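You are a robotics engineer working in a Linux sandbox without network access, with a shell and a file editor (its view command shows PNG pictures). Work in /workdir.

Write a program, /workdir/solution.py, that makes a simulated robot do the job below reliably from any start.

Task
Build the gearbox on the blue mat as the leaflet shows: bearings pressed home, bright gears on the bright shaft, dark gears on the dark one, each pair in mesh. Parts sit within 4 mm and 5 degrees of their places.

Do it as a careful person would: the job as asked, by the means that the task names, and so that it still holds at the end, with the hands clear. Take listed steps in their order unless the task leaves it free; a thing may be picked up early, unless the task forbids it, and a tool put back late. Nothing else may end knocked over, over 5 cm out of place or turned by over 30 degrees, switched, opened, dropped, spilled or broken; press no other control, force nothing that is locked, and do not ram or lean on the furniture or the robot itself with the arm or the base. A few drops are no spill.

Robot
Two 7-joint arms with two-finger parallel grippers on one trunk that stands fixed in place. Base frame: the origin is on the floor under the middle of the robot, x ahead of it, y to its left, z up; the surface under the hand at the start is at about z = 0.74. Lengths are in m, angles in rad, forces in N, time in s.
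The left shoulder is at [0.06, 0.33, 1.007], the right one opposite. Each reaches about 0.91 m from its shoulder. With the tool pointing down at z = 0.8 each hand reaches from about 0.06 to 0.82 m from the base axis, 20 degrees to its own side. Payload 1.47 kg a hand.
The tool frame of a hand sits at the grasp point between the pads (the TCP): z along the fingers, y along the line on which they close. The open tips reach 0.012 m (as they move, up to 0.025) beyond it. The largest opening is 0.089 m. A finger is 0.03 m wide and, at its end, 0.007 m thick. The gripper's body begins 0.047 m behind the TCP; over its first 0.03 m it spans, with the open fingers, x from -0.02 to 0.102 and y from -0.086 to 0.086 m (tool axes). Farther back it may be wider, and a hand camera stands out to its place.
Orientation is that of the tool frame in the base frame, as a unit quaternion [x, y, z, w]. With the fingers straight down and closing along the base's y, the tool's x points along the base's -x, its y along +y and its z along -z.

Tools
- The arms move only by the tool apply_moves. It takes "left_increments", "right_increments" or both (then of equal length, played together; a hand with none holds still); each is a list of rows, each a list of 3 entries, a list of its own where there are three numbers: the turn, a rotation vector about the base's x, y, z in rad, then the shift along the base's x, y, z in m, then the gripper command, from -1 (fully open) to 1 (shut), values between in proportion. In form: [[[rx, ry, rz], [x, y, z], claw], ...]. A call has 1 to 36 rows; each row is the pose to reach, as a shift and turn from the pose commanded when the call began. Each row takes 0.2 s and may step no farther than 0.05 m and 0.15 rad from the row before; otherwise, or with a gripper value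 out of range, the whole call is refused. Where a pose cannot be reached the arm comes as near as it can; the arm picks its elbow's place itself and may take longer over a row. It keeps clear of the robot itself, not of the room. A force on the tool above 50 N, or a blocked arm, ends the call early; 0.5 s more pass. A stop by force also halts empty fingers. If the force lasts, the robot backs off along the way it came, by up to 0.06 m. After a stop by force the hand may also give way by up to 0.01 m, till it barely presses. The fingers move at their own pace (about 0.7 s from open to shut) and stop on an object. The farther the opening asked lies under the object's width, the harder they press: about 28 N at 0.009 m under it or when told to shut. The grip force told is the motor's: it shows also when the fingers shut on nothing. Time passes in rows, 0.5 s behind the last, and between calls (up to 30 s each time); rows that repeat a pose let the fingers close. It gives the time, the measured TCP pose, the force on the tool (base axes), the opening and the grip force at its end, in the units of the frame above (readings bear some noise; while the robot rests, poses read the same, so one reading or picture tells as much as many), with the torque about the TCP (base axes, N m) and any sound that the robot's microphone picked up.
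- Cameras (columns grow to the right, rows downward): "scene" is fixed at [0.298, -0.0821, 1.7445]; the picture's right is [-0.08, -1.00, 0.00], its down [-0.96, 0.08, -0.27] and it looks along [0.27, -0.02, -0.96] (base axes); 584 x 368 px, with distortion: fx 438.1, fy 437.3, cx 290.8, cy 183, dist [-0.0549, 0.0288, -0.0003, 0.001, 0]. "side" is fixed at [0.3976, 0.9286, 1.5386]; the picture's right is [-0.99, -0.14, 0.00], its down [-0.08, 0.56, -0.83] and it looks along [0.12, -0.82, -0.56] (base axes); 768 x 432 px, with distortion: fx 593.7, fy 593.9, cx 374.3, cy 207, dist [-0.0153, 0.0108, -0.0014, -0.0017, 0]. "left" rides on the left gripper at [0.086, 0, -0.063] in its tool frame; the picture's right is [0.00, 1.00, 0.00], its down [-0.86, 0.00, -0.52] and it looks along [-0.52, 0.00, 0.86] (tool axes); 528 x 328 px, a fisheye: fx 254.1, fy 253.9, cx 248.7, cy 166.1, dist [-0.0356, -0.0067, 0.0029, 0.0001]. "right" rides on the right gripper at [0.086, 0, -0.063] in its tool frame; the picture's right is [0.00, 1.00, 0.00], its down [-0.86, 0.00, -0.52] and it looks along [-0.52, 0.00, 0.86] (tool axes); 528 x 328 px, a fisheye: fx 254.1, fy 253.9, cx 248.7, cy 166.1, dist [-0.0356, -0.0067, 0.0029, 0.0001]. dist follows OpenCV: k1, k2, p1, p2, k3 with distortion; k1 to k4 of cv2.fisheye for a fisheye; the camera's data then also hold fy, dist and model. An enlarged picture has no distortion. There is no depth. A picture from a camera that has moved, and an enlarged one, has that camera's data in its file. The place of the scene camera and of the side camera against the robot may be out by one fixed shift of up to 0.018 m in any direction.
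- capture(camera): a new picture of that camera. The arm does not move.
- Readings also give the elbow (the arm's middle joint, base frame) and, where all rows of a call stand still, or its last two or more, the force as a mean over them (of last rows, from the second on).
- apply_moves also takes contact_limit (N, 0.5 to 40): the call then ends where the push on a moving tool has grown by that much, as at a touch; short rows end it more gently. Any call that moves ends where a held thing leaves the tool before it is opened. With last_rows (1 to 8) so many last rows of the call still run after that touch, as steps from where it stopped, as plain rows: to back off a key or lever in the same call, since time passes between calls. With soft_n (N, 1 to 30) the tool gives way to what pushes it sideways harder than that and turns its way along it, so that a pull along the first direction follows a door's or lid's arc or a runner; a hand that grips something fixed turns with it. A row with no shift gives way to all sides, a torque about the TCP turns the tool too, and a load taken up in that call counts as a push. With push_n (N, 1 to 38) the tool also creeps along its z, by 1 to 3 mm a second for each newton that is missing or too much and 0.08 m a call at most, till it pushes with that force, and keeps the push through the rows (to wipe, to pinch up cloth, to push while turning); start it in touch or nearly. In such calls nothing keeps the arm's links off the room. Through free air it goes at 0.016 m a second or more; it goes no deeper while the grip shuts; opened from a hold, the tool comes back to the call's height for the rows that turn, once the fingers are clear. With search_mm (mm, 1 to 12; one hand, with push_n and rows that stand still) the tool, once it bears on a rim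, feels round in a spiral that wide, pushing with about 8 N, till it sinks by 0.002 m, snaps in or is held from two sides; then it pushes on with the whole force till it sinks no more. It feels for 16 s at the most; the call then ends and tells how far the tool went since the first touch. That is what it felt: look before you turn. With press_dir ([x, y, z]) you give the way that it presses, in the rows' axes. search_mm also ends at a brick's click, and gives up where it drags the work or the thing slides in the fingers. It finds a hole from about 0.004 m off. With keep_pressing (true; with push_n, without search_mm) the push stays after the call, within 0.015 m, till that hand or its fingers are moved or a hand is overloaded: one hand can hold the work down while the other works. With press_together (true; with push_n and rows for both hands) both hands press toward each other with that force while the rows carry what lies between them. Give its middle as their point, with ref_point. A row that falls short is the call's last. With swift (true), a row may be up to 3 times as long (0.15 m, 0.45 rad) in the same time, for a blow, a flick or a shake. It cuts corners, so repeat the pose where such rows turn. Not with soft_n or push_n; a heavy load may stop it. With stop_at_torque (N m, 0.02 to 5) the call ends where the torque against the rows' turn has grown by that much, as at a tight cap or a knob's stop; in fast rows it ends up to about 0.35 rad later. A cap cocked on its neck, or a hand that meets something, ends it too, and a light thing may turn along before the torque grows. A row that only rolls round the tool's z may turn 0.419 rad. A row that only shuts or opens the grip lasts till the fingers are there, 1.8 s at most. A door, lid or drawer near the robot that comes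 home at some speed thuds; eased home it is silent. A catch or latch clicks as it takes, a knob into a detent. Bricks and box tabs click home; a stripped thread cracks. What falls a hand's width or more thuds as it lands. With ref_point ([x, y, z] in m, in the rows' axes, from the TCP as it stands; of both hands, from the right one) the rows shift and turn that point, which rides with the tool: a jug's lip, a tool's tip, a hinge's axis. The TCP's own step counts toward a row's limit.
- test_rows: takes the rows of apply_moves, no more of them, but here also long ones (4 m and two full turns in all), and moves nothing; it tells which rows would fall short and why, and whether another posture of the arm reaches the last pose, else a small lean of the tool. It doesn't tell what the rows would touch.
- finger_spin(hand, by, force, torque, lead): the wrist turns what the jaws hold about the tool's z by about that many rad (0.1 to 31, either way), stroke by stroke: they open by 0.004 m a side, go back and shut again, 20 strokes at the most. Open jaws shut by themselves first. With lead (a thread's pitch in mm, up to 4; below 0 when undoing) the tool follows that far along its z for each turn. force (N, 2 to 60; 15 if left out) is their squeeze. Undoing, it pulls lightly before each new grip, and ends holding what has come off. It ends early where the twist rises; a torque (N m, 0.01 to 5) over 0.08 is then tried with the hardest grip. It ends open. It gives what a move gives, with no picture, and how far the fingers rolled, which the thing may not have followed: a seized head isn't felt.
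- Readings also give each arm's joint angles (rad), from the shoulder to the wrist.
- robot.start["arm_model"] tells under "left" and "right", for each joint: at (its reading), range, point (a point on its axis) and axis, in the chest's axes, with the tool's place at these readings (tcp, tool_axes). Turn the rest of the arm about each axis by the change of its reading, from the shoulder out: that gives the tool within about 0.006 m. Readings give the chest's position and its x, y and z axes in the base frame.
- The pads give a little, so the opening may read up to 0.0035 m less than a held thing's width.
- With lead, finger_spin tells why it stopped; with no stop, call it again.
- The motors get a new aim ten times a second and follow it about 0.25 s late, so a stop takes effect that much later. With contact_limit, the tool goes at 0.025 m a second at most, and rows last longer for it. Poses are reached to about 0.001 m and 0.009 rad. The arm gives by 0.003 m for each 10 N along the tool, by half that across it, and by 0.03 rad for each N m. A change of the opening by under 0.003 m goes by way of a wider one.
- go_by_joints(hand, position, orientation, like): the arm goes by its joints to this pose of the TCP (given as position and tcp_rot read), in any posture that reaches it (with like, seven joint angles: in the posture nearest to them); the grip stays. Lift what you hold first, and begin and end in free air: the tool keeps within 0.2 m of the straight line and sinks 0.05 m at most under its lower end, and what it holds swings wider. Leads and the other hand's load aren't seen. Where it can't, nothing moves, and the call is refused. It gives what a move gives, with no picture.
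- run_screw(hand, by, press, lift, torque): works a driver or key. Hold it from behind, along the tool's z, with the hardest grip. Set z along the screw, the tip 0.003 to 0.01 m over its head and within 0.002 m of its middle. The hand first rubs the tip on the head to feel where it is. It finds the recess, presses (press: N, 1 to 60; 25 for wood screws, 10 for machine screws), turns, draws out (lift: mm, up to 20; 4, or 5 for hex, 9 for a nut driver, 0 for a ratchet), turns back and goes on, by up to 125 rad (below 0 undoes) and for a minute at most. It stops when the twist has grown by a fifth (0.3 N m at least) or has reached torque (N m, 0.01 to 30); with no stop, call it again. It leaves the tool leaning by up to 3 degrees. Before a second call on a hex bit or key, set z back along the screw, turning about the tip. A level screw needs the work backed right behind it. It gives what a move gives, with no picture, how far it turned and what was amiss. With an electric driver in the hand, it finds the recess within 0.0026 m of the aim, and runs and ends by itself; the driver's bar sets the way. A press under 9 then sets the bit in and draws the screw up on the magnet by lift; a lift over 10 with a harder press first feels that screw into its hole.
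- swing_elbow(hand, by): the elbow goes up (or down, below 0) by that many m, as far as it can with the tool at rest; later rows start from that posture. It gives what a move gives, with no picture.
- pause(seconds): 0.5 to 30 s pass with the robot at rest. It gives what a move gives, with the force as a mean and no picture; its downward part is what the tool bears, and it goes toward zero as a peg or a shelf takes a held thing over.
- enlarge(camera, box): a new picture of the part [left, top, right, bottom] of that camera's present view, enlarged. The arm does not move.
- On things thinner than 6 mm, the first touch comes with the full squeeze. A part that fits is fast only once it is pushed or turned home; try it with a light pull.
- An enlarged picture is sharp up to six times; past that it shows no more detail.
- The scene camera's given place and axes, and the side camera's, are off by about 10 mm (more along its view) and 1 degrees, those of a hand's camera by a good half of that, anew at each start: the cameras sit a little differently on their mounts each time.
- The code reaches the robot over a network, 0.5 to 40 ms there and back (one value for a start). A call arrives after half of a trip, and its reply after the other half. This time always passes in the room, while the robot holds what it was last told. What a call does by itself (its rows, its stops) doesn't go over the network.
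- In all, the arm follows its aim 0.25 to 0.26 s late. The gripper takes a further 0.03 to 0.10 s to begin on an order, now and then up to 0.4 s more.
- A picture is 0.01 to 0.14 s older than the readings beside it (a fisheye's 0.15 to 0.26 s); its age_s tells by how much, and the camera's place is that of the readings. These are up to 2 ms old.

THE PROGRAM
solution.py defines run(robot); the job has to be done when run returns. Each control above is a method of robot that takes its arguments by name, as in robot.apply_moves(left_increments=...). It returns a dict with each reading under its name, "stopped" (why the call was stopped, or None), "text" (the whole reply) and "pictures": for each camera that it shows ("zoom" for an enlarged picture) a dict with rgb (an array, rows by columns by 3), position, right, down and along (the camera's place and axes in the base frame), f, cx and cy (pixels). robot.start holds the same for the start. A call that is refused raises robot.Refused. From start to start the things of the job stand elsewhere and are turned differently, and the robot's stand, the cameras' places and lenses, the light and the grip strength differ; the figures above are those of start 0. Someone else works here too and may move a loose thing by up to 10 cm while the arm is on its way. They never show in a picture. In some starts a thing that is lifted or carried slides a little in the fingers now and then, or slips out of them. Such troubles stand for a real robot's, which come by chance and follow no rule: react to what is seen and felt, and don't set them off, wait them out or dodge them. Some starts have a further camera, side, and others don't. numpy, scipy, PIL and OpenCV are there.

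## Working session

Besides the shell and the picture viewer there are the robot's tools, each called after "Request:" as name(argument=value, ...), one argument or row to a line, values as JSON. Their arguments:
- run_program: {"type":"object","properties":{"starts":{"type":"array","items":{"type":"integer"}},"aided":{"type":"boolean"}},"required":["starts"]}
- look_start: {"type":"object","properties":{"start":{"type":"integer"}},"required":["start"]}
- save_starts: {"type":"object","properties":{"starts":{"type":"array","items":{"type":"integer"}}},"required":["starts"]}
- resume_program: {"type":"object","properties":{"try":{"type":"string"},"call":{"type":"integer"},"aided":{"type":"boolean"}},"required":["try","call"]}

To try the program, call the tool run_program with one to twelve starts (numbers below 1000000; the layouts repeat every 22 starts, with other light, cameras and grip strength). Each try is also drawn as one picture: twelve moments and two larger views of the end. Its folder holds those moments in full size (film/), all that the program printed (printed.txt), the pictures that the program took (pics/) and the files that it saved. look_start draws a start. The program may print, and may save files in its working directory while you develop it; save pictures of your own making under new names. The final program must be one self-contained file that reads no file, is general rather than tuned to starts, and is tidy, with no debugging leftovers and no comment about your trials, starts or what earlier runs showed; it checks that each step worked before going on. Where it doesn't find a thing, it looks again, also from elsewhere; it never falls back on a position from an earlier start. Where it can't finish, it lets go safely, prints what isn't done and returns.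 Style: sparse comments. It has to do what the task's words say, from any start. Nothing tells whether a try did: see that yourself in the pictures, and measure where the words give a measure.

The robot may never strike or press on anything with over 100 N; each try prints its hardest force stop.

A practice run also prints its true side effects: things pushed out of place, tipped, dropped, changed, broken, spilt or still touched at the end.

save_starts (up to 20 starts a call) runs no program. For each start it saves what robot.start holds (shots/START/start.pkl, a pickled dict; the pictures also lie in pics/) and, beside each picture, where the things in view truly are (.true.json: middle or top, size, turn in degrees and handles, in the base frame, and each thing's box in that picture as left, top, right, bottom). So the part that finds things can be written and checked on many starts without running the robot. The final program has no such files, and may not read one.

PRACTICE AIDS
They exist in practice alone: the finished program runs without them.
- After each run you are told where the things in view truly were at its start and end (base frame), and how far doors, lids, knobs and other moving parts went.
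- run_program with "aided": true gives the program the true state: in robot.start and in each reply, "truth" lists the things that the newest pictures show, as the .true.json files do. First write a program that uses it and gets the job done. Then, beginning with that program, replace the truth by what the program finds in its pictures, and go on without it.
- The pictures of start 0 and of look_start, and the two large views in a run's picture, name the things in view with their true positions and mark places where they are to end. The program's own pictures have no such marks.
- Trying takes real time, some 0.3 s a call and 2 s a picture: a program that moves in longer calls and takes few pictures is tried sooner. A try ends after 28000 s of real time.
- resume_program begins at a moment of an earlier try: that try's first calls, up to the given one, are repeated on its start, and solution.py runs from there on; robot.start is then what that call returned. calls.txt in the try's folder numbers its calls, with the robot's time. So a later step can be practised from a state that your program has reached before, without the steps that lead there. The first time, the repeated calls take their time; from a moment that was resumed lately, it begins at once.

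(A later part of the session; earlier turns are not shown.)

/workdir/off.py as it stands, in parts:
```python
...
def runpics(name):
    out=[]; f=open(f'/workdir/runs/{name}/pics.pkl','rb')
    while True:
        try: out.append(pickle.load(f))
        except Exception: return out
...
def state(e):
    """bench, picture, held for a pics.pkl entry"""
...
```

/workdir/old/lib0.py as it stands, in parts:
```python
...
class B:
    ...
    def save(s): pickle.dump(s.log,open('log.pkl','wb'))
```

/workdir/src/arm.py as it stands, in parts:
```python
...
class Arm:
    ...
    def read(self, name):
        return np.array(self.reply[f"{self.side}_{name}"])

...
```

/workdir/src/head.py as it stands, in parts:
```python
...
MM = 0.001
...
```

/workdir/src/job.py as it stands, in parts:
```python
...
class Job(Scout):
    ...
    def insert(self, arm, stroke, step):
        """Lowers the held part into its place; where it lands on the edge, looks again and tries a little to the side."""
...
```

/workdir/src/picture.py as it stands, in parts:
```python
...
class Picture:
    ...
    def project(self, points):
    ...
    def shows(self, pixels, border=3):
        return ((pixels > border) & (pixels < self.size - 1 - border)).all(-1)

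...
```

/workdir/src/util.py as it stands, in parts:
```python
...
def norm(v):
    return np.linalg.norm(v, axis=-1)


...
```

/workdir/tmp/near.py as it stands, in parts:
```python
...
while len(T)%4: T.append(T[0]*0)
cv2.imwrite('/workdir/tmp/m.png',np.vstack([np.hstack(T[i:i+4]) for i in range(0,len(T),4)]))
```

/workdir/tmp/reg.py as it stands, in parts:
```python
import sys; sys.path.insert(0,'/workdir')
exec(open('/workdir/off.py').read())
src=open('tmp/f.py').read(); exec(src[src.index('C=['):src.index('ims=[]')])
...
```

Request:
run_program(
  starts=[1113,1114,1115,1116,1109,1110],
  aided=true,
)

```text
start 1113: the program ran to its end; ended at 2743 s after 1006 calls; force stops 0; side effects: none; picture: runs/040_start1113/film.png
truly, at the start (base frame, m): long bright shaft middle [0.725, -0.338, 0.796], turned -88.0 degrees; dark shaft middle [0.726, -0.384, 0.791], turned -88.0 degrees; short yellow-plated spindle middle [0.625, -0.452, 0.771], turned 36.0 degrees; shift drum middle [0.457, -0.439, 0.782], turned -84.0 degrees; bronze thrust collar middle [0.828, -0.417, 0.744], turned -19.0 degrees; hollow dowel middle [0.62, -0.363, 0.75], turned -2.0 degrees; bronze thrust collar middle [0.596, -0.295, 0.744], turned -91.0 degrees; hollow dowel middle [0.495, -0.283, 0.75], turned 159.0 degrees; bright red-ringed gear middle [0.736, -0.229, 0.746], turned 103.0 degrees; dark red-ringed gear middle [0.315, 0.076, 0.746], turned 89.0 degrees; bright yellow-ringed gear middle [0.532, -0.134, 0.746], turned 114.0 degrees; dark yellow-ringed gear middle [0.618, 0.092, 0.746], turned 86.0 degrees; bright green-ringed gear middle [0.677, 0.198, 0.746], turned -17.0 degrees; dark green-ringed gear middle [0.513, 0.064, 0.746], turned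 123.0 degrees; bright blue-ringed gear middle [0.421, 0.048, 0.746], turned 2.0 degrees; dark blue-ringed gear middle [0.695, 0.045, 0.746], turned -71.0 degrees
truly, at the end (base frame, m): long bright shaft middle [0.604, -0.13, 0.813], turned -87.0 degrees; dark shaft middle [0.604, -0.169, 0.808], turned -96.0 degrees; short yellow-plated spindle middle [0.632, -0.209, 0.793], turned -31.0 degrees; shift drum middle [0.654, -0.145, 0.804], turned -21.0 degrees; bronze thrust collar middle [0.828, -0.417, 0.744], turned -19.0 degrees; hollow dowel middle [0.659, -0.23, 0.795], turned -2.0 degrees; bronze thrust collar middle [0.604, -0.169, 0.837], turned -89.0 degrees; hollow dowel middle [0.563, -0.106, 0.795], turned 49.0 degrees; bright red-ringed gear middle [0.604, -0.129, 0.791], turned 104.0 degrees; dark red-ringed gear middle [0.604, -0.169, 0.791], turned 95.0 degrees; bright yellow-ringed gear middle [0.604, -0.13, 0.803], turned 98.0 degrees; dark yellow-ringed gear middle [0.604, -0.169, 0.803], turned -179.0 degrees; bright green-ringed gear middle [0.61, -0.062, 0.778], turned -29.0 degrees; dark green-ringed gear middle [0.604, -0.17, 0.815], turned 146.0 degrees; bright blue-ringed gear middle [0.421, 0.048, 0.746], turned 2.0 degrees; dark blue-ringed gear middle [0.604, -0.17, 0.827], turned -21.0 degrees
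The bearing: dropped on purpose.
The bearing: dropped on purpose.
The bright shaft: dropped on purpose.
The bright shaft: it was not found.
The dark shaft: dropped on purpose.
The spindle: dropped on purpose.
The kick pinion: dropped on purpose.
The bright yellow gear: dropped on purpose.
The dark yellow gear: dropped on purpose.
The bright green gear: dropped on purpose.
The bright green gear: there is no room to take hold of it.
The bright green gear: there is no room to take hold of it.
While looking: the right arm found no way.
While looking: the right arm found no way.
While looking: the right arm found no way.
The bright green gear: it was not found.
The bright green gear: there is no room to take hold of it.
The bright green gear: there is no room to take hold of it.
The bright green gear: it was not found.
FAILED the bright green gear could not be fitted
The dark blue gear: dropped on purpose.
The shift drum: dropped on purpose.
The dowel: dropped on purpose.
The gearbox is built.

start 1114: the program ran to its end; ended at 2726 s after 1054 calls; force stops 0; side effects: none; picture: runs/040_start1114/film.png
truly, at the start (base frame, m): long bright shaft middle [0.703, -0.273, 0.796], turned -87.0 degrees; dark shaft middle [0.705, -0.319, 0.791], turned -87.0 degrees; short yellow-plated spindle middle [0.668, -0.422, 0.781], turned -165.0 degrees; shift drum middle [0.583, -0.267, 0.782], turned 179.0 degrees; bronze thrust collar middle [0.6, -0.336, 0.744], turned 90.0 degrees; hollow dowel middle [0.512, -0.102, 0.75], turned 18.0 degrees; bronze thrust collar middle [0.754, -0.48, 0.744], turned -113.0 degrees; hollow dowel middle [0.512, -0.242, 0.75], turned -144.0 degrees; bright red-ringed gear middle [0.697, 0.081, 0.746], turned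 -148.0 degrees; dark red-ringed gear middle [0.439, -0.052, 0.746], turned 115.0 degrees; bright yellow-ringed gear middle [0.717, 0.024, 0.746], turned -96.0 degrees; dark yellow-ringed gear middle [0.786, 0.23, 0.746], turned 107.0 degrees; bright green-ringed gear middle [0.559, 0.058, 0.746], turned 61.0 degrees; dark green-ringed gear middle [0.664, 0.221, 0.746], turned 78.0 degrees; bright blue-ringed gear middle [0.398, -0.146, 0.746], turned 153.0 degrees; dark blue-ringed gear middle [0.445, 0.124, 0.746], turned 171.0 degrees
truly, at the end (base frame, m): long bright shaft middle [0.668, -0.024, 0.759], turned -46.0 degrees; dark shaft middle [0.604, -0.169, 0.808], turned -87.0 degrees; short yellow-plated spindle middle [0.632, -0.208, 0.793], turned -168.0 degrees; shift drum middle [0.654, -0.145, 0.804], turned 52.0 degrees; bronze thrust collar middle [0.614, -0.282, 0.744], turned 97.0 degrees; hollow dowel middle [0.659, -0.23, 0.795], turned -114.0 degrees; bronze thrust collar middle [0.604, -0.17, 0.837], turned -113.0 degrees; hollow dowel middle [0.563, -0.106, 0.795], turned -144.0 degrees; bright red-ringed gear middle [0.732, 0.047, 0.746], turned 95.0 degrees; dark red-ringed gear middle [0.604, -0.169, 0.791], turned 55.0 degrees; bright yellow-ringed gear middle [0.717, 0.022, 0.746], turned -100.0 degrees; dark yellow-ringed gear middle [0.604, -0.17, 0.803], turned -111.0 degrees; bright green-ringed gear middle [0.559, 0.058, 0.746], turned 61.0 degrees; dark green-ringed gear middle [0.604, -0.169, 0.815], turned -175.0 degrees; bright blue-ringed gear middle [0.398, -0.146, 0.746], turned 153.0 degrees; dark blue-ringed gear middle [0.604, -0.169, 0.827], turned 169.0 degrees
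The bearing: dropped on purpose.
The bearing: it is not at its place.
The bearing: the right arm was stopped on its way: stopped (right hand): the held thing left the tool; the commanded pose is now the measured one.
The bearing: the fingers did not close on it.
The bearing: it sits badly in the fingers.
The bright shaft: dropped on purpose.
The bright shaft: there is no room to take hold of it.
The bright shaft: there is no room to take hold of it.
The bright shaft: it was not found.
The bright shaft: it was not found.
FAILED the bright shaft could not be fitted
The dark yellow gear: dropped on purpose.
The dark green gear: dropped on purpose.
The dark blue gear: dropped on purpose.
The collar: dropped on purpose.
The shift drum: dropped on purpose.
The shift drum: it would not go in.
The dowel: dropped on purpose.
The dowel: it is not at its place.
The dowel: the fingers did not close on it.
The dowel: the fingers did not close on it.
The dowel: the right arm was stopped on its way: stopped (right hand): the held thing left the tool; the commanded pose is now the measured one.
The gearbox is built.

start 1115: the program ran to its end; ended at 2753 s after 1033 calls; force stops 0; side effects: none; picture: runs/040_start1115/film.png
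truly, at the start (base frame, m): long bright shaft middle [0.788, -0.204, 0.796], turned -90.0 degrees; dark shaft middle [0.788, -0.25, 0.791], turned -90.0 degrees; short yellow-plated spindle middle [0.756, -0.427, 0.771], turned -117.0 degrees; shift drum middle [0.627, -0.314, 0.782], turned 61.0 degrees; bronze thrust collar middle [0.509, -0.119, 0.744], turned 63.0 degrees; hollow dowel middle [0.68, -0.269, 0.75], turned 85.0 degrees; bronze thrust collar middle [0.584, -0.194, 0.744], turned 69.0 degrees; hollow dowel middle [0.693, -0.218, 0.75], turned -135.0 degrees; bright red-ringed gear middle [0.574, -0.06, 0.746], turned 69.0 degrees; dark red-ringed gear middle [0.439, 0.207, 0.746], turned -73.0 degrees; bright yellow-ringed gear middle [0.463, 0.101, 0.746], turned 143.0 degrees; dark yellow-ringed gear middle [0.585, 0.201, 0.746], turned 29.0 degrees; bright green-ringed gear middle [0.736, 0.255, 0.746], turned 60.0 degrees; dark green-ringed gear middle [0.689, 0.054, 0.746], turned -175.0 degrees; bright blue-ringed gear middle [0.569, 0.11, 0.746], turned 81.0 degrees; dark blue-ringed gear middle [0.746, 0.171, 0.746], turned 29.0 degrees
truly, at the end (base frame, m): 
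The bearing: dropped on purpose.
The bearing: dropped on purpose.
The bearing: it does not sit down.
The bearing: there is no room to take hold of it.
The bearing: there is no room to take hold of it.
The bearing: it was not found.
The bearing: there is no room to take hold of it.
The bearing: there is no room to take hold of it.
The bearing: it was not found.
FAILED the bearing could not be fitted
The spindle: dropped on purpose.
The spindle: it is not at its place.
The bright red gear: dropped on purpose.
The bright red gear: the fingers did not close on it.
The bright red gear: the fingers did not close on it.
The bright red gear: the fingers did not close on it.
The kick pinion: dropped on purpose.
The bright green gear: dropped on purpose.
The bright blue gear: dropped on purpose.
The bright blue gear: the fingers met something on the way down.
The shift drum: dropped on purpose.
The shift drum: it is not at its place.
The dowel: dropped on purpose.
The dowel: it is not at its place.
The dowel: dropped on purpose.
The dowel: the fingers met something on the way down.
The dowel: the fingers met something on the way down.
The gearbox is built.

start 1116: the program ran to its end; ended at 4251 s after 1347 calls; force stops 0; side effects: none; picture: runs/040_start1116/film.png
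truly, at the start (base frame, m): long bright shaft middle [0.695, -0.268, 0.796], turned -89.0 degrees; dark shaft middle [0.696, -0.314, 0.791], turned -89.0 degrees; short yellow-plated spindle middle [0.49, -0.211, 0.771], turned 160.0 degrees; shift drum middle [0.531, -0.375, 0.782], turned 59.0 degrees; bronze thrust collar middle [0.555, -0.423, 0.744], turned 146.0 degrees; hollow dowel middle [0.641, -0.509, 0.75], turned 158.0 degrees; bronze thrust collar middle [0.401, -0.418, 0.744], turned 18.0 degrees; hollow dowel middle [0.58, -0.382, 0.75], turned -28.0 degrees; bright red-ringed gear middle [0.722, 0.028, 0.746], turned -3.0 degrees; dark red-ringed gear middle [0.599, 0.174, 0.746], turned 46.0 degrees; bright yellow-ringed gear middle [0.459, -0.083, 0.746], turned -51.0 degrees; dark yellow-ringed gear middle [0.612, 0.079, 0.746], turned -34.0 degrees; bright green-ringed gear middle [0.691, 0.135, 0.746], turned -153.0 degrees; dark green-ringed gear middle [0.587, -0.314, 0.746], turned 177.0 degrees; bright blue-ringed gear middle [0.722, -0.159, 0.746], turned 20.0 degrees; dark blue-ringed gear middle [0.387, -0.041, 0.746], turned -158.0 degrees
truly, at the end (base frame, m): 
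The bearing: dropped on purpose.
The bright shaft: dropped on purpose.
The bright shaft: it was not found.
The bright shaft: there is no room to take hold of it.
The bright shaft: there is no room to take hold of it.
The bright red gear: dropped on purpose.
The bright red gear: the right arm was stopped on its way: stopped (right hand): the held thing left the tool; the commanded pose is now the measured one.
The kick pinion: the fingers did not close on it.
The kick pinion: it slipped in the fingers.
The kick pinion: dropped on purpose.
The bright yellow gear: dropped on purpose.
The dark yellow gear: dropped on purpose.
The dark yellow gear: the right arm was stopped on its way: stopped (right hand): the held thing left the tool; the commanded pose is now the measured one.
The dark yellow gear: it was not found.
The dark yellow gear: it was not found.
FAILED the dark yellow gear could not be fitted
The bright green gear: dropped on purpose.
The collar: dropped on purpose.
The dowel: dropped on purpose.
The dowel: it is not at its place.
The dowel: it sits badly in the fingers.
The dowel: it slipped in the fingers.
The dowel: the right arm was stopped on its way: stopped (right hand): the held thing left the tool; the commanded pose is now the measured one.
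The dowel: there is no room to take hold of it.
The dowel: there is no room to take hold of it.
The dowel: it was not found.
The dowel: there is no room to take hold of it.
The dowel: there is no room to take hold of it.
The dowel: it was not found.
FAILED the dowel could not be fitted
The gearbox is built.

start 1109: the program ran to its end; ended at 2272 s after 766 calls; force stops 0; side effects: none; picture: runs/040_start1109/film.png
truly, at the start (base frame, m): long bright shaft middle [0.721, -0.241, 0.796], turned -86.0 degrees; dark shaft middle [0.724, -0.287, 0.791], turned -86.0 degrees; short yellow-plated spindle middle [0.43, -0.389, 0.771], turned -164.0 degrees; shift drum middle [0.478, -0.097, 0.756], turned -127.0 degrees; bronze thrust collar middle [0.801, -0.379, 0.744], turned -7.0 degrees; hollow dowel middle [0.73, -0.018, 0.75], turned 25.0 degrees; bronze thrust collar middle [0.476, -0.264, 0.744], turned -169.0 degrees; hollow dowel middle [0.471, -0.347, 0.75], turned 3.0 degrees; bright red-ringed gear middle [0.493, -0.193, 0.746], turned 64.0 degrees; dark red-ringed gear middle [0.451, 0.231, 0.746], turned 9.0 degrees; bright yellow-ringed gear middle [0.828, 0.177, 0.746], turned -6.0 degrees; dark yellow-ringed gear middle [0.588, 0.176, 0.746], turned -101.0 degrees; bright green-ringed gear middle [0.644, 0.261, 0.746], turned -96.0 degrees; dark green-ringed gear middle [0.574, -0.255, 0.746], turned 29.0 degrees; bright blue-ringed gear middle [0.413, -0.082, 0.746], turned 169.0 degrees; dark blue-ringed gear middle [0.454, 0.001, 0.746], turned 104.0 degrees
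truly, at the end (base frame, m): long bright shaft middle [0.624, -0.043, 0.8], turned -45.0 degrees; dark shaft middle [0.604, -0.119, 0.808], turned -85.0 degrees; short yellow-plated spindle middle [0.631, -0.159, 0.793], turned -1.0 degrees; shift drum middle [0.654, -0.095, 0.804], turned -71.0 degrees; bronze thrust collar middle [0.801, -0.379, 0.744], turned -7.0 degrees; hollow dowel middle [0.563, -0.056, 0.795], turned 26.0 degrees; bronze thrust collar middle [0.604, -0.119, 0.837], turned -169.0 degrees; hollow dowel middle [0.659, -0.18, 0.795], turned 3.0 degrees; bright red-ringed gear middle [0.493, -0.193, 0.746], turned 64.0 degrees; dark red-ringed gear middle [0.604, -0.12, 0.791], turned 62.0 degrees; bright yellow-ringed gear middle [0.828, 0.177, 0.746], turned -6.0 degrees; dark yellow-ringed gear middle [0.604, -0.119, 0.803], turned -106.0 degrees; bright green-ringed gear middle [0.644, 0.261, 0.746], turned -96.0 degrees; dark green-ringed gear middle [0.603, -0.12, 0.815], turned 30.0 degrees; bright blue-ringed gear middle [0.413, -0.082, 0.746], turned 169.0 degrees; dark blue-ringed gear middle [0.604, -0.119, 0.827], turned 103.0 degrees
The bearing: dropped on purpose.
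The bearing: dropped on purpose.
The bearing: it is not at its place.
The bright shaft: dropped on purpose.
The bright shaft: there is no room to take hold of it.
The bright shaft: there is no room to take hold of it.
The bright shaft: it was not found.
The bright shaft: there is no room to take hold of it.
The bright shaft: there is no room to take hold of it.
The bright shaft: it was not found.
FAILED the bright shaft could not be fitted
The spindle: dropped on purpose.
The dark yellow gear: dropped on purpose.
The collar: dropped on purpose.
The shift drum: dropped on purpose.
The shift drum: it is not at its place.
The gearbox is built.

start 1110: the program ran to its end; ended at 2656 s after 1003 calls; force stops 0; side effects: none; picture: runs/040_start1110/film.png
truly, at the start (base frame, m): long bright shaft middle [0.725, -0.273, 0.796], turned -93.0 degrees; dark shaft middle [0.722, -0.319, 0.791], turned -93.0 degrees; short yellow-plated spindle middle [0.501, -0.258, 0.771], turned 131.0 degrees; shift drum middle [0.718, -0.193, 0.782], turned -165.0 degrees; bronze thrust collar middle [0.597, -0.393, 0.744], turned -55.0 degrees; hollow dowel middle [0.559, -0.47, 0.75], turned 95.0 degrees; bronze thrust collar middle [0.899, -0.394, 0.744], turned 178.0 degrees; hollow dowel middle [0.527, -0.375, 0.75], turned 177.0 degrees; bright red-ringed gear middle [0.552, -0.256, 0.746], turned -126.0 degrees; dark red-ringed gear middle [0.568, 0.181, 0.746], turned -29.0 degrees; bright yellow-ringed gear middle [0.717, -0.136, 0.746], turned 26.0 degrees; dark yellow-ringed gear middle [0.461, -0.06, 0.746], turned 33.0 degrees; bright green-ringed gear middle [0.683, 0.014, 0.746], turned -82.0 degrees; dark green-ringed gear middle [0.852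, 0.133, 0.746], turned -169.0 degrees; bright blue-ringed gear middle [0.477, 0.024, 0.746], turned -111.0 degrees; dark blue-ringed gear middle [0.561, 0.082, 0.746], turned -11.0 degrees
truly, at the end (base frame, m): 
The bright shaft: dropped on purpose.
The bright red gear: dropped on purpose.
The dark red gear: dropped on purpose.
The kick pinion: dropped on purpose.
The kick pinion: it is not where it was seen.
The dark yellow gear: dropped on purpose.
The dark yellow gear: it slipped out of the fingers.
The bright green gear: it slipped in the fingers.
The dark green gear: dropped on purpose.
The dark green gear: it is not at its place.
The dark green gear: it was not found.
The dark green gear: it was not found.
FAILED the dark green gear could not be fitted
The collar: dropped on purpose.
The shift drum: dropped on purpose.
The shift drum: there is no room to take hold of it.
The shift drum: there is no room to take hold of it.
The dowel: dropped on purpose.
The dowel: dropped on purpose.
The dowel: the fingers did not close on it.
The gearbox is built.
```

```bash
cd /workdir; for r in 1113 1114 1115 1116 1109 1110; do echo "=== $r"; grep -n 'DROP\|FAILED\| plan \|examined\|dragged\|PRINT\|refused\|above\|pressed' runs/040_start$r/log.txt | awk '/DROP/{buf=""} {buf=buf"\n"substr($0,1,215)} /PRINT FAILED/{n=split(buf,a,"\n"); for(i=2;i<=n&&i<=15;i++) print a[i]; print "..."}' ; done; grep END runs/040*/log.txt
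```

```text
=== 1113
413:1506s #534 p164 DROP bgreen@[637.2 -57.1 854.1]ax[ 0.09 -0.12  0.99] 6 9
414:1508s #537 p164 PRINT The bright green gear: dropped on purpose.
423:1541s #548 p169 examined bgreen@[611.  -64.8 780.2]ax[-0.01  0.08  1.  ] s0.31x2 -> bgreen@[611.1 -65.  780.2]ax[-0.01  0.08  1.  ] s0.68x3 bgreen@[611.4 -65.5 779.7]ax[-0.07  0.18  0.98] s0.80x3
424:1556s #554 p172 examined bgreen@[611.4 -65.5 779.7]ax[-0.07  0.18  0.98] s0.39x3 -> bgreen@[611.4 -65.2 779.7]ax[-0.07  0.18  0.98] s0.75x3 bgreen@[611.5 -65.1 779.5]ax[-0.08  0.14  0.99] s0.77x3
425:1556s #554 p172 plan bgreen@[611.5 -65.1 779.5]ax[-0.08  0.14  0.99] s0.77x3 None
426:1556s #554 p172 PRINT The bright green gear: there is no room to take hold of it.
428:1556s #554 p172 plan bgreen@[611.5 -65.1 779.5]ax[-0.08  0.14  0.99] s0.77x3 None
429:1556s #554 p172 PRINT The bright green gear: there is no room to take hold of it.
444:1635s #568 p179 examined bgreen~@[599.  -13.7 783.6]ax[ 0.01  0.88 -0.47] s0.32x1 -> bgreen~@[599.2 -10.9 783.6]ax[-0.01  0.88 -0.47] s0.09x1 bgreen~@[597.6 -12.8 786.2]ax[ 0.04  0.84 -0.53] s0.02x1
468:1701s #590 p189 examined bgreen~@[520.6 -58.5 786.9]ax[0.99 0.06 0.15] s0.23x1 -> bgreen~@[518.2 -57.9 786.9]ax[0.99 0.01 0.15] s0.00x3 None
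470:1709s #596 p192 examined bgreen@[519.7  50.3 758.2]ax[ 0.07 -0.11  0.99] s0.17x2 -> bgreen@[519.   48.2 758.2]ax[ 0.07 -0.11  0.99] s0.00x3 None
498:1775s #618 p202 examined bgreen~@[566.9 -48.6 773.6]ax[ 0.88 -0.42  0.23] s0.18x3 -> bgreen~@[568.1 -51.6 773.6]ax[ 0.87 -0.45  0.23] s0.00x1 bgreen~@[556.5 -42.2 782.9]ax[-0.86  0.23  0.45] s0.00x1
516:1821s #629 p207 refused 3 [ 1.05 -0.12  0.52  2.41 -0.61  0.82 -1.36] [ 1.6   0.26 -0.03  1.91 -0.42  1.29 -0.8 ] it found no way there; nothing moved
517:1822s #630 p207 refused 2 [ 1.29  0.07  0.27  2.16 -0.52  1.06 -1.08] [ 1.6   0.26 -0.03  1.91 -0.42  1.29 -0.8 ] it found no way there; nothing moved
...
=== 1114
147:555s #248 p81 DROP bshaft@[ 634.4 -160.8  864.6] 2 4
148:559s #251 p81 PRINT The bright shaft: dropped on purpose.
160:625s #264 p87 examined bshaft~@[ 568.2 -139.7  775.9]ax[ 0.4   0.91 -0.  ] s0.43x2 -> bshaft~@[ 569.1 -138.2  775.9]ax[ 0.38  0.93 -0.  ] s0.32x1 None
182:734s #284 p97 examined bshaft~@[ 569.1 -138.2  775.9]ax[ 0.38  0.93 -0.  ] s0.20x1 -> bshaft~@[ 567.5 -136.8  775.9]ax[ 0.38  0.92 -0.  ] s0.21x1 None
183:734s #284 p97 plan bshaft~@[ 567.5 -136.8  775.9]ax[ 0.38  0.92 -0.  ] s0.21x1 None
184:734s #284 p97 PRINT The bright shaft: there is no room to take hold of it.
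186:734s #284 p97 plan bshaft~@[ 567.5 -136.8  775.9]ax[ 0.38  0.92 -0.  ] s0.21x1 None
187:734s #284 p97 PRINT The bright shaft: there is no room to take hold of it.
227:901s #309 p108 examined bshaft@[571.9 229.1 794.2]ax[0.36 0.34 0.87] s0.37x1 -> bshaft@[570.  228.9 794.2]ax[0.36 0.34 0.87] s0.06x3 None
290:1192s #343 p125 PRINT The bright shaft: it was not found.
292:1224s #349 p128 examined bshaft~@[ 567.5 -136.8  775.9]ax[ 0.38  0.92 -0.  ] s0.21x1 -> bshaft~@[ 567.5 -135.4  775.9]ax[ 0.38  0.93 -0.  ] s0.13x3 None
339:1397s #377 p140 examined bshaft@[812.8  13.5 788.2]ax[0.37 0.06 0.93] s0.28x1 -> None None
393:1616s #413 p155 PRINT The bright shaft: it was not found.
394:1616s #413 p155 PRINT FAILED the bright shaft could not be fitted
...
=== 1115
64:207s #103 p34 DROP bearing@[ 592.9 -254.5  857.4]ax[0.04 0.08 1.  ] 3 8
66:210s #106 p34 PRINT The bearing: dropped on purpose.
71:215s #111 p36 plan bearing@[ 603.4 -299.1  745.3] s0.89x2 right c0.9 [c0.2 yaw5.76 p0.12 o38 d0.0] [c0.7 yaw0.13 p0.12 o32 d4.5] held[ 1.  0. 30.] p0.12 out[-1.  3.] to [ 655. -120.  772.] t0.00
81:251s #134 p41 above bearing@[ 653.9 -119.9  778. ] s0.80x1 [-0.8  -0.08  0.71]
83:259s #139 p42 pressed -2.86 [-2.8 -0.9  9.4] heard: thud
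85:262s #141 p43 above bearing@[ 653.9 -120.   777.9] s0.81x1 [-0.79 -0.09  0.65]
87:268s #145 p44 pressed -3.01 [-4.9 -2.4 10.3] heard: thud
89:271s #147 p45 above bearing@[ 654.  -119.7  778.3] s0.82x1 [-0.74  0.15  1.06]
91:278s #151 p46 pressed -3.31 [-5.6 -1.5 10. ] heard: thud
93:280s #153 p47 above bearing@[ 654.  -119.8  778.3] s0.82x1 [-0.73  0.07  1.07]
94:280s #153 p47 PRINT The bearing: it does not sit down.
97:283s #155 p48 plan bearing@[ 654.4 -119.6  778.3] s0.64x3 None
98:283s #155 p48 PRINT The bearing: there is no room to take hold of it.
101:306s #163 p52 examined bearing@[ 654.5 -119.6  778.3] s0.67x4 -> bearing@[ 654.7 -119.4  778.3] s0.53x3 bearing@[ 654.6 -119.5  777.2] s0.72x3
...
=== 1116
436:1568s #516 p171 DROP dyellow@[627.6  17.5 857.7] 1 7
438:1572s #519 p171 PRINT The dark yellow gear: dropped on purpose.
443:1576s #524 p173 plan dyellow@[604.   95.6 746.4] s0.96x2 right c0.0 [c0.0 yaw4.97 p-0.00 o62 d0.0] [c0.0 yaw4.97 p-0.00 o56 d0.0] held[ 0.  0. 25.] p0.00 out[0. 0.] to [ 604. -170.  797.] t0.00
449:1590s #535 p175 PRINT The dark yellow gear: the right arm was stopped on its way: stopped (right hand): the held thing left the tool; the commanded pose is now the measured one.
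491:1693s #572 p191 examined dyellow~@[803.6  70.7 766.5]ax[-0.43 -0.86  0.27] s0.35x1 -> None None
583:1949s #623 p213 PRINT The dark yellow gear: it was not found.
614:2030s #639 p221 examined dyellow~@[ 635.5 -180.6  848.1]ax[0.17 0.87 0.46] s0.20x2 -> dyellow~@[ 632.6 -177.8  848.1]ax[0.19 0.87 0.46] s0.00x3 dyellow~@[ 630.  -170.7  860.7]ax[-0.42 -0.91  0.07] s0.02x3
616:2046s #645 p224 examined dyellow~@[790.   63.6 770.7]ax[-0.01  1.    0.08] s0.18x3 -> dyellow~@[791.7  61.  770.7]ax[-0.02  1.    0.08] s0.00x3 dyellow~@[790.3  62.5 766.5]ax[-0.02  1.    0.  ] s0.00x3
645:2174s #667 p234 examined dyellow~@[804.2 -91.9 766.5]ax[-0.06  1.    0.  ] s0.28x1 -> dyellow~@[801.5 -89.6 766.5]ax[-0.1   0.99  0.  ] s0.08x1 dyellow~@[801.2 -91.3 763.2]ax[-0.08  1.   -0.01] s0.07x1
681:2294s #690 p243 PRINT The dark yellow gear: it was not found.
682:2294s #690 p243 PRINT FAILED the dark yellow gear could not be fitted
...
752:2477s #819 p272 DROP dowel@[ 562.2 -106.8  900.5] 6 7
754:2479s #822 p272 PRINT The dowel: dropped on purpose.
757:2481s #825 p273 above dowel@[ 562.3 -106.2  787.1] s0.58x1 [-0.03 -0.08 -8.24]
759:2484s #827 p274 above dowel@[ 562.3 -106.1  803.5] s0.23x1 [-0.09  0.    8.11]
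761:2487s #829 p275 above dowel@[ 562.3 -106.   804. ] s0.21x1 [-0.05  0.09  8.61]
762:2487s #829 p275 PRINT The dowel: it is not at its place.
796:2574s #853 p286 plan dowel@[ 640.9 -507.6  750.4] s0.66x16 right c1.6 [c0.8 yaw4.71 p0.40 o20 d0.0] [c0.9 yaw5.37 p0.40 o14 d3.0] held[ 0.  0. 35.] p0.40 out[0. 0.] to [ 562. -106.  785.] t0.00
858:2684s #915 p312 PRINT The dowel: it sits badly in the fingers.
869:2701s #928 p317 plan dowel@[ 488.5 -106.8  750.4] s0.56x3 right c0.1 [c0.0 yaw3.80 p-0.00 o20 d0.0] [c0.0 yaw3.40 p-0.00 o14 d0.0] held[ 0.  0. 36.] p0.00 out[0. 0.] to [ 562. -106.  785.] t0.00
874:2713s #935 p319 PRINT The dowel: it slipped in the fingers.
882:2736s #947 p324 examined dowel~@[ 495.6 -104.8  745.4]ax[-0.92 -0.4   0.  ] s0.46x2 -> dowel~@[ 496.1 -104.8  745.4]ax[-0.91 -0.41  0.  ] s0.44x3 dowel~@[ 496.  -104.8  745.4]ax[-0.91 -0.41  0.  ] s0.44x3
885:2753s #953 p327 examined dowel@[ 550.8 -155.7  783.6]ax[ 0.34 -0.28  0.9 ] s0.38x2 -> dowel@[ 547.5 -152.9  783.6]ax[ 0.34 -0.28  0.9 ] s0.18x1 dowel@[ 550.  -157.6  785. ]ax[ 0.29 -0.05  0.95] s0.30x3
896:2783s #965 p333 examined dowel~@[ 671.3 -104.9  786.9]ax[-0.04 -0.6   0.8 ] s0.26x2 -> dowel~@[ 671.4 -105.4  786.9]ax[-0.06 -0.6   0.8 ] s0.01x3 None
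908:2828s #979 p340 examined dowel~@[ 496.  -104.8  745.4]ax[-0.91 -0.41  0.  ] s0.44x3 -> dowel~@[ 495.6 -104.8  745.4]ax[-0.91 -0.41  0.  ] s0.41x3 dowel~@[ 495.6 -104.8  745.4]ax[-0.91 -0.41  0.  ] s0.40x3
...
=== 1109
104:342s #159 p52 DROP bshaft@[ 658.3 -137.6  863.9] 2 5
105:345s #162 p52 PRINT The bright shaft: dropped on purpose.
166:607s #201 p70 examined bshaft~@[787.4  10.  755. ]ax[ 0.06 -0.99 -0.09] s0.25x1 -> bshaft~@[785.7  11.2 755. ]ax[ 0.06 -0.99 -0.09] s0.14x3 bshaft~@[787.1  12.7 748.3]ax[ 0.01 -1.   -0.03] s0.48x1
167:624s #207 p73 examined bshaft~@[787.1  12.7 748.3]ax[ 0.01 -1.   -0.03] s0.48x1 -> bshaft~@[786.   13.2 748.3]ax[ 0.01 -1.   -0.03] s0.47x1 bshaft~@[786.8  13.  748.3]ax[ 0.01 -1.   -0.03] s0.51x1
168:624s #207 p73 plan bshaft~@[786.8  13.  748.3]ax[ 0.01 -1.   -0.03] s0.51x1 None
169:624s #207 p73 PRINT The bright shaft: there is no room to take hold of it.
171:624s #207 p73 plan bshaft~@[786.8  13.  748.3]ax[ 0.01 -1.   -0.03] s0.51x1 None
172:624s #207 p73 PRINT The bright shaft: there is no room to take hold of it.
203:803s #233 p85 examined bshaft~@[808.1 -47.  798. ]ax[-0.5  -0.   -0.86] s0.28x3 -> bshaft~@[810.7 -45.9 798. ]ax[-0.5  -0.   -0.86] s0.13x3 bshaft@[808.9 -46.1 796.3]ax[0.53 0.01 0.85] s0.29x3
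269:1106s #276 p103 PRINT The bright shaft: it was not found.
271:1136s #282 p106 examined bshaft~@[786.8  13.  748.3]ax[ 0.01 -1.   -0.03] s0.51x1 -> bshaft~@[786.9  12.4 748.3]ax[ 0.   -1.   -0.03] s0.53x1 bshaft~@[786.8  12.6 748.3]ax[ 0.   -1.   -0.03] s0.53x1
272:1136s #282 p106 plan bshaft~@[786.8  12.6 748.3]ax[ 0.   -1.   -0.03] s0.53x1 None
273:1136s #282 p106 PRINT The bright shaft: there is no room to take hold of it.
275:1136s #282 p106 plan bshaft~@[786.8  12.6 748.3]ax[ 0.   -1.   -0.03] s0.53x1 None
...
=== 1110
307:1095s #498 p146 DROP dgreen@[607.9 192.9 944.1] 9 18
309:1098s #501 p146 PRINT The dark green gear: dropped on purpose.
314:1112s #508 p148 plan dgreen@[570.1 131.3 746.1] s0.93x2 right c0.1 [c0.0 yaw3.93 p-0.00 o56 d0.0] [c0.0 yaw4.45 p-0.00 o51 d0.0] held[ 0.  0. 26.] p0.00 out[0. 0.] to [ 603. -170.  809.] t0.00
325:1146s #531 p153 above dgreen@[ 603.1 -170.3  815.4] s0.20x1 [ 0.23 -0.15  0.35]
327:1151s #533 p154 above dgreen@[ 602.9 -170.2  812.2] s0.22x1 [ 0.04 -0.06 -2.86]
329:1158s #535 p155 above dgreen@[ 602.8 -170.3  815.2] s0.23x1 [-0.03 -0.2   0.08]
331:1163s #537 p156 above dgreen@[ 602.8 -170.1  816. ] s0.20x1 [-0.08 -0.    0.93]
332:1163s #537 p156 PRINT The dark green gear: it is not at its place.
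469:1598s #613 p192 PRINT The dark green gear: it was not found.
497:1675s #628 p199 examined dgreen~@[ 621.6 -483.   759.4]ax[-0.98  0.03  0.19] s0.20x2 -> dgreen~@[ 620.9 -480.2  759.4]ax[-0.98  0.04  0.19] s0.00x3 None
553:1866s #665 p216 examined dgreen~@[802.4  60.3 763.5]ax[ 0.13 -0.99  0.  ] s0.24x2 -> dgreen~@[804.1  62.6 763.5]ax[ 0.1  -0.99  0.  ] s0.00x1 None
570:1907s #677 p221 PRINT The dark green gear: it was not found.
571:1907s #677 p221 PRINT FAILED the dark green gear could not be fitted
...
runs/040_start1109/log.txt:2272s #766 p252 END real 4684.25 cpu 1471.46 MB 579
runs/040_start1110/log.txt:2656s #1003 p329 END real 4750.09 cpu 1327.03 MB 592
runs/040_start1113/log.txt:2743s #994 p326 END real 5251.78 cpu 1572.58 MB 1059
runs/040_start1114/log.txt:2726s #1054 p370 END real 5109.69 cpu 1511.83 MB 587
runs/040_start1115/log.txt:2753s #1033 p341 END real 4696.71 cpu 1219.72 MB 1146
runs/040_start1116/log.txt:4251s #1347 p501 END real 7543.04 cpu 2673.61 MB 1038
```

```bash
cd /workdir && cat tmp/near.py; cat > tmp/nr.py <<'EOF'
import sys; sys.path.insert(0,'/workdir')
exec(open('/workdir/off.py').read())
ims=[]
for spec in sys.argv[1:]:
    name,c,a,b,half=spec.split(':'); c=np.array(eval(c),float)*MM; E=runpics('040_start'+name); n=0
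    for i in range(int(a),min(int(b),len(E))+1):
        B,p,_=state(E[i-1])
        if p.shows(p.project(c),15) and n<6:
            q=p.project(c); s=float(half)*MM*p.focus[0]/norm(p.eye-c); k=125/s
            im=cv2.warpAffine(p.rgb,np.array([[k,0,125-k*q[0]],[0,k,125-k*q[1]]]),(250,250),flags=cv2.INTER_CUBIC); cv2.putText(im,f'{name} p{i}',(2,12),0,0.45,(255,255,0)); ims.append(im); n+=1
    ims+=[np.zeros((250,250,3),np.uint8)]*(6-n)
Image.fromarray(np.vstack([np.hstack(ims[i:i+6]) for i in range(0,len(ims),6)])).save('/workdir/tmp/m.png')
EOF
timeout 300 python tmp/nr.py 1110:603,-170,815:151:158:45 1115:654,-120,778:37:48:35 1116:562,-106,795:272:290:30 1109:624,-43,800:53:90:75 1114:668,-24,759:82:125:75; sed -n 72,95p runs/040_start1115/log.txt | cut -c1-160
```

```text
import sys,json,glob,numpy as np,cv2
run=sys.argv[1]; P=np.array([float(x) for x in sys.argv[2].split(',')]); first=int(sys.argv[3]); R=float(sys.argv[4]) if len(sys.argv)>4 else 0.06
tiles=[]
for j in sorted(glob.glob(f'/workdir/runs/{run}/pics/*zoom.json')):
    n=int(j.split('/')[-1][:3])
    if n<first: continue
    d=json.load(open(j)); A=np.array([d['right'],d['down'],d['along']]); l=A@(P-np.array(d['position']))
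    if l[2]<=0: continue
    u=d['f']*l[0]/l[2]+d['cx']; v=d['f']*l[1]/l[2]+d['cy']; im=cv2.imread(j[:-4]+'png'); h=d['f']*R/l[2]
    if not(0.4*h<u<im.shape[1]-0.4*h and 0.4*h<v<im.shape[0]-0.4*h): continue
    M=np.array([[150/h,0,150-u*150/h],[0,150/h,150-v*150/h]]); t=cv2.warpAffine(im,M,(300,300)); cv2.putText(t,f"{n} d{np.linalg.norm(l):.2f}",(4,16),0,0.5,(0,255,255),1); tiles.append((np.linalg.norm(l),n,t))
print(len(tiles)); tiles=sorted(sorted(tiles,key=lambda t:t[0])[:12],key=lambda t:t[1]); T=[t[2] for t in tiles]
while len(T)%4: T.append(T[0]*0)
cv2.imwrite('/workdir/tmp/m.png',np.vstack([np.hstack(T[i:i+4]) for i in range(0,len(T),4)]))
229s #115 p37 hover bearing@[ 603.5 -299.4  745.7] s0.72x1 [ 0.14 -0.34  0.42]
229s #115 p37 joints [ 0.2   0.02 -0.21 -0.    0.14  0.   -0.1 ] [ 0.42  0.5  -0.35  2.05  0.19  0.52 -2.66]
232s #116 p37 short [1.2  1.07 2.61] [ 0.41  0.51 -0.34  2.05  0.18  0.52 -2.65]
234s #118 p37 gripped 28.20 28.00 [ 0.2  0.5 -0.4] [ 0.41  0.51 -0.34  2.05  0.18  0.52 -2.65]
234s #119 p38 held [0.34 0.   0.1 ] look 0.53 [ 0.75 -0.14 -0.73] 0.19
243s #128 p39 load 0.53 0.48 0.47 [-0.13  0.01  0.08] -0.37
245s #130 p40 case offset [0.1  0.22 0.48 0.18] 156 0.92
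248s #131 p40 lowered False 0.00 [-1.03  0.02 -3.5 ] [ 1.96 -0.19  1.19]
251s #134 p41 case offset [ 0.17  0.35  0.2  -0.61] 168 0.96
251s #134 p41 above bearing@[ 653.9 -119.9  778. ] s0.80x1 [-0.8  -0.08  0.71]
254s #137 p42 case offset [ 0.25  0.23  0.37 -0.95] 168 0.94
259s #139 p42 pressed -2.86 [-2.8 -0.9  9.4] heard: thud
262s #141 p43 case offset [ 0.15  0.3   0.29 -1.19] 160 0.93
262s #141 p43 above bearing@[ 653.9 -120.   777.9] s0.81x1 [-0.79 -0.09  0.65]
263s #143 p44 case offset [ 0.36  0.39  0.42 -1.07] 168 0.93
268s #145 p44 pressed -3.01 [-4.9 -2.4 10.3] heard: thud
271s #147 p45 case offset [ 0.1   0.35  0.23 -0.77] 164 0.94
271s #147 p45 above bearing@[ 654.  -119.7  778.3] s0.82x1 [-0.74  0.15  1.06]
273s #149 p46 case offset [ 0.49  0.42  1.04 -1.15] 168 0.93
278s #151 p46 pressed -3.31 [-5.6 -1.5 10. ] heard: thud
280s #153 p47 case offset [ 0.13  0.26  0.03 -1.27] 168 0.94
280s #153 p47 above bearing@[ 654.  -119.8  778.3] s0.82x1 [-0.73  0.07  1.07]
280s #153 p47 PRINT The bearing: it does not sit down.
280s #153 p47 STEP bearing 2
```

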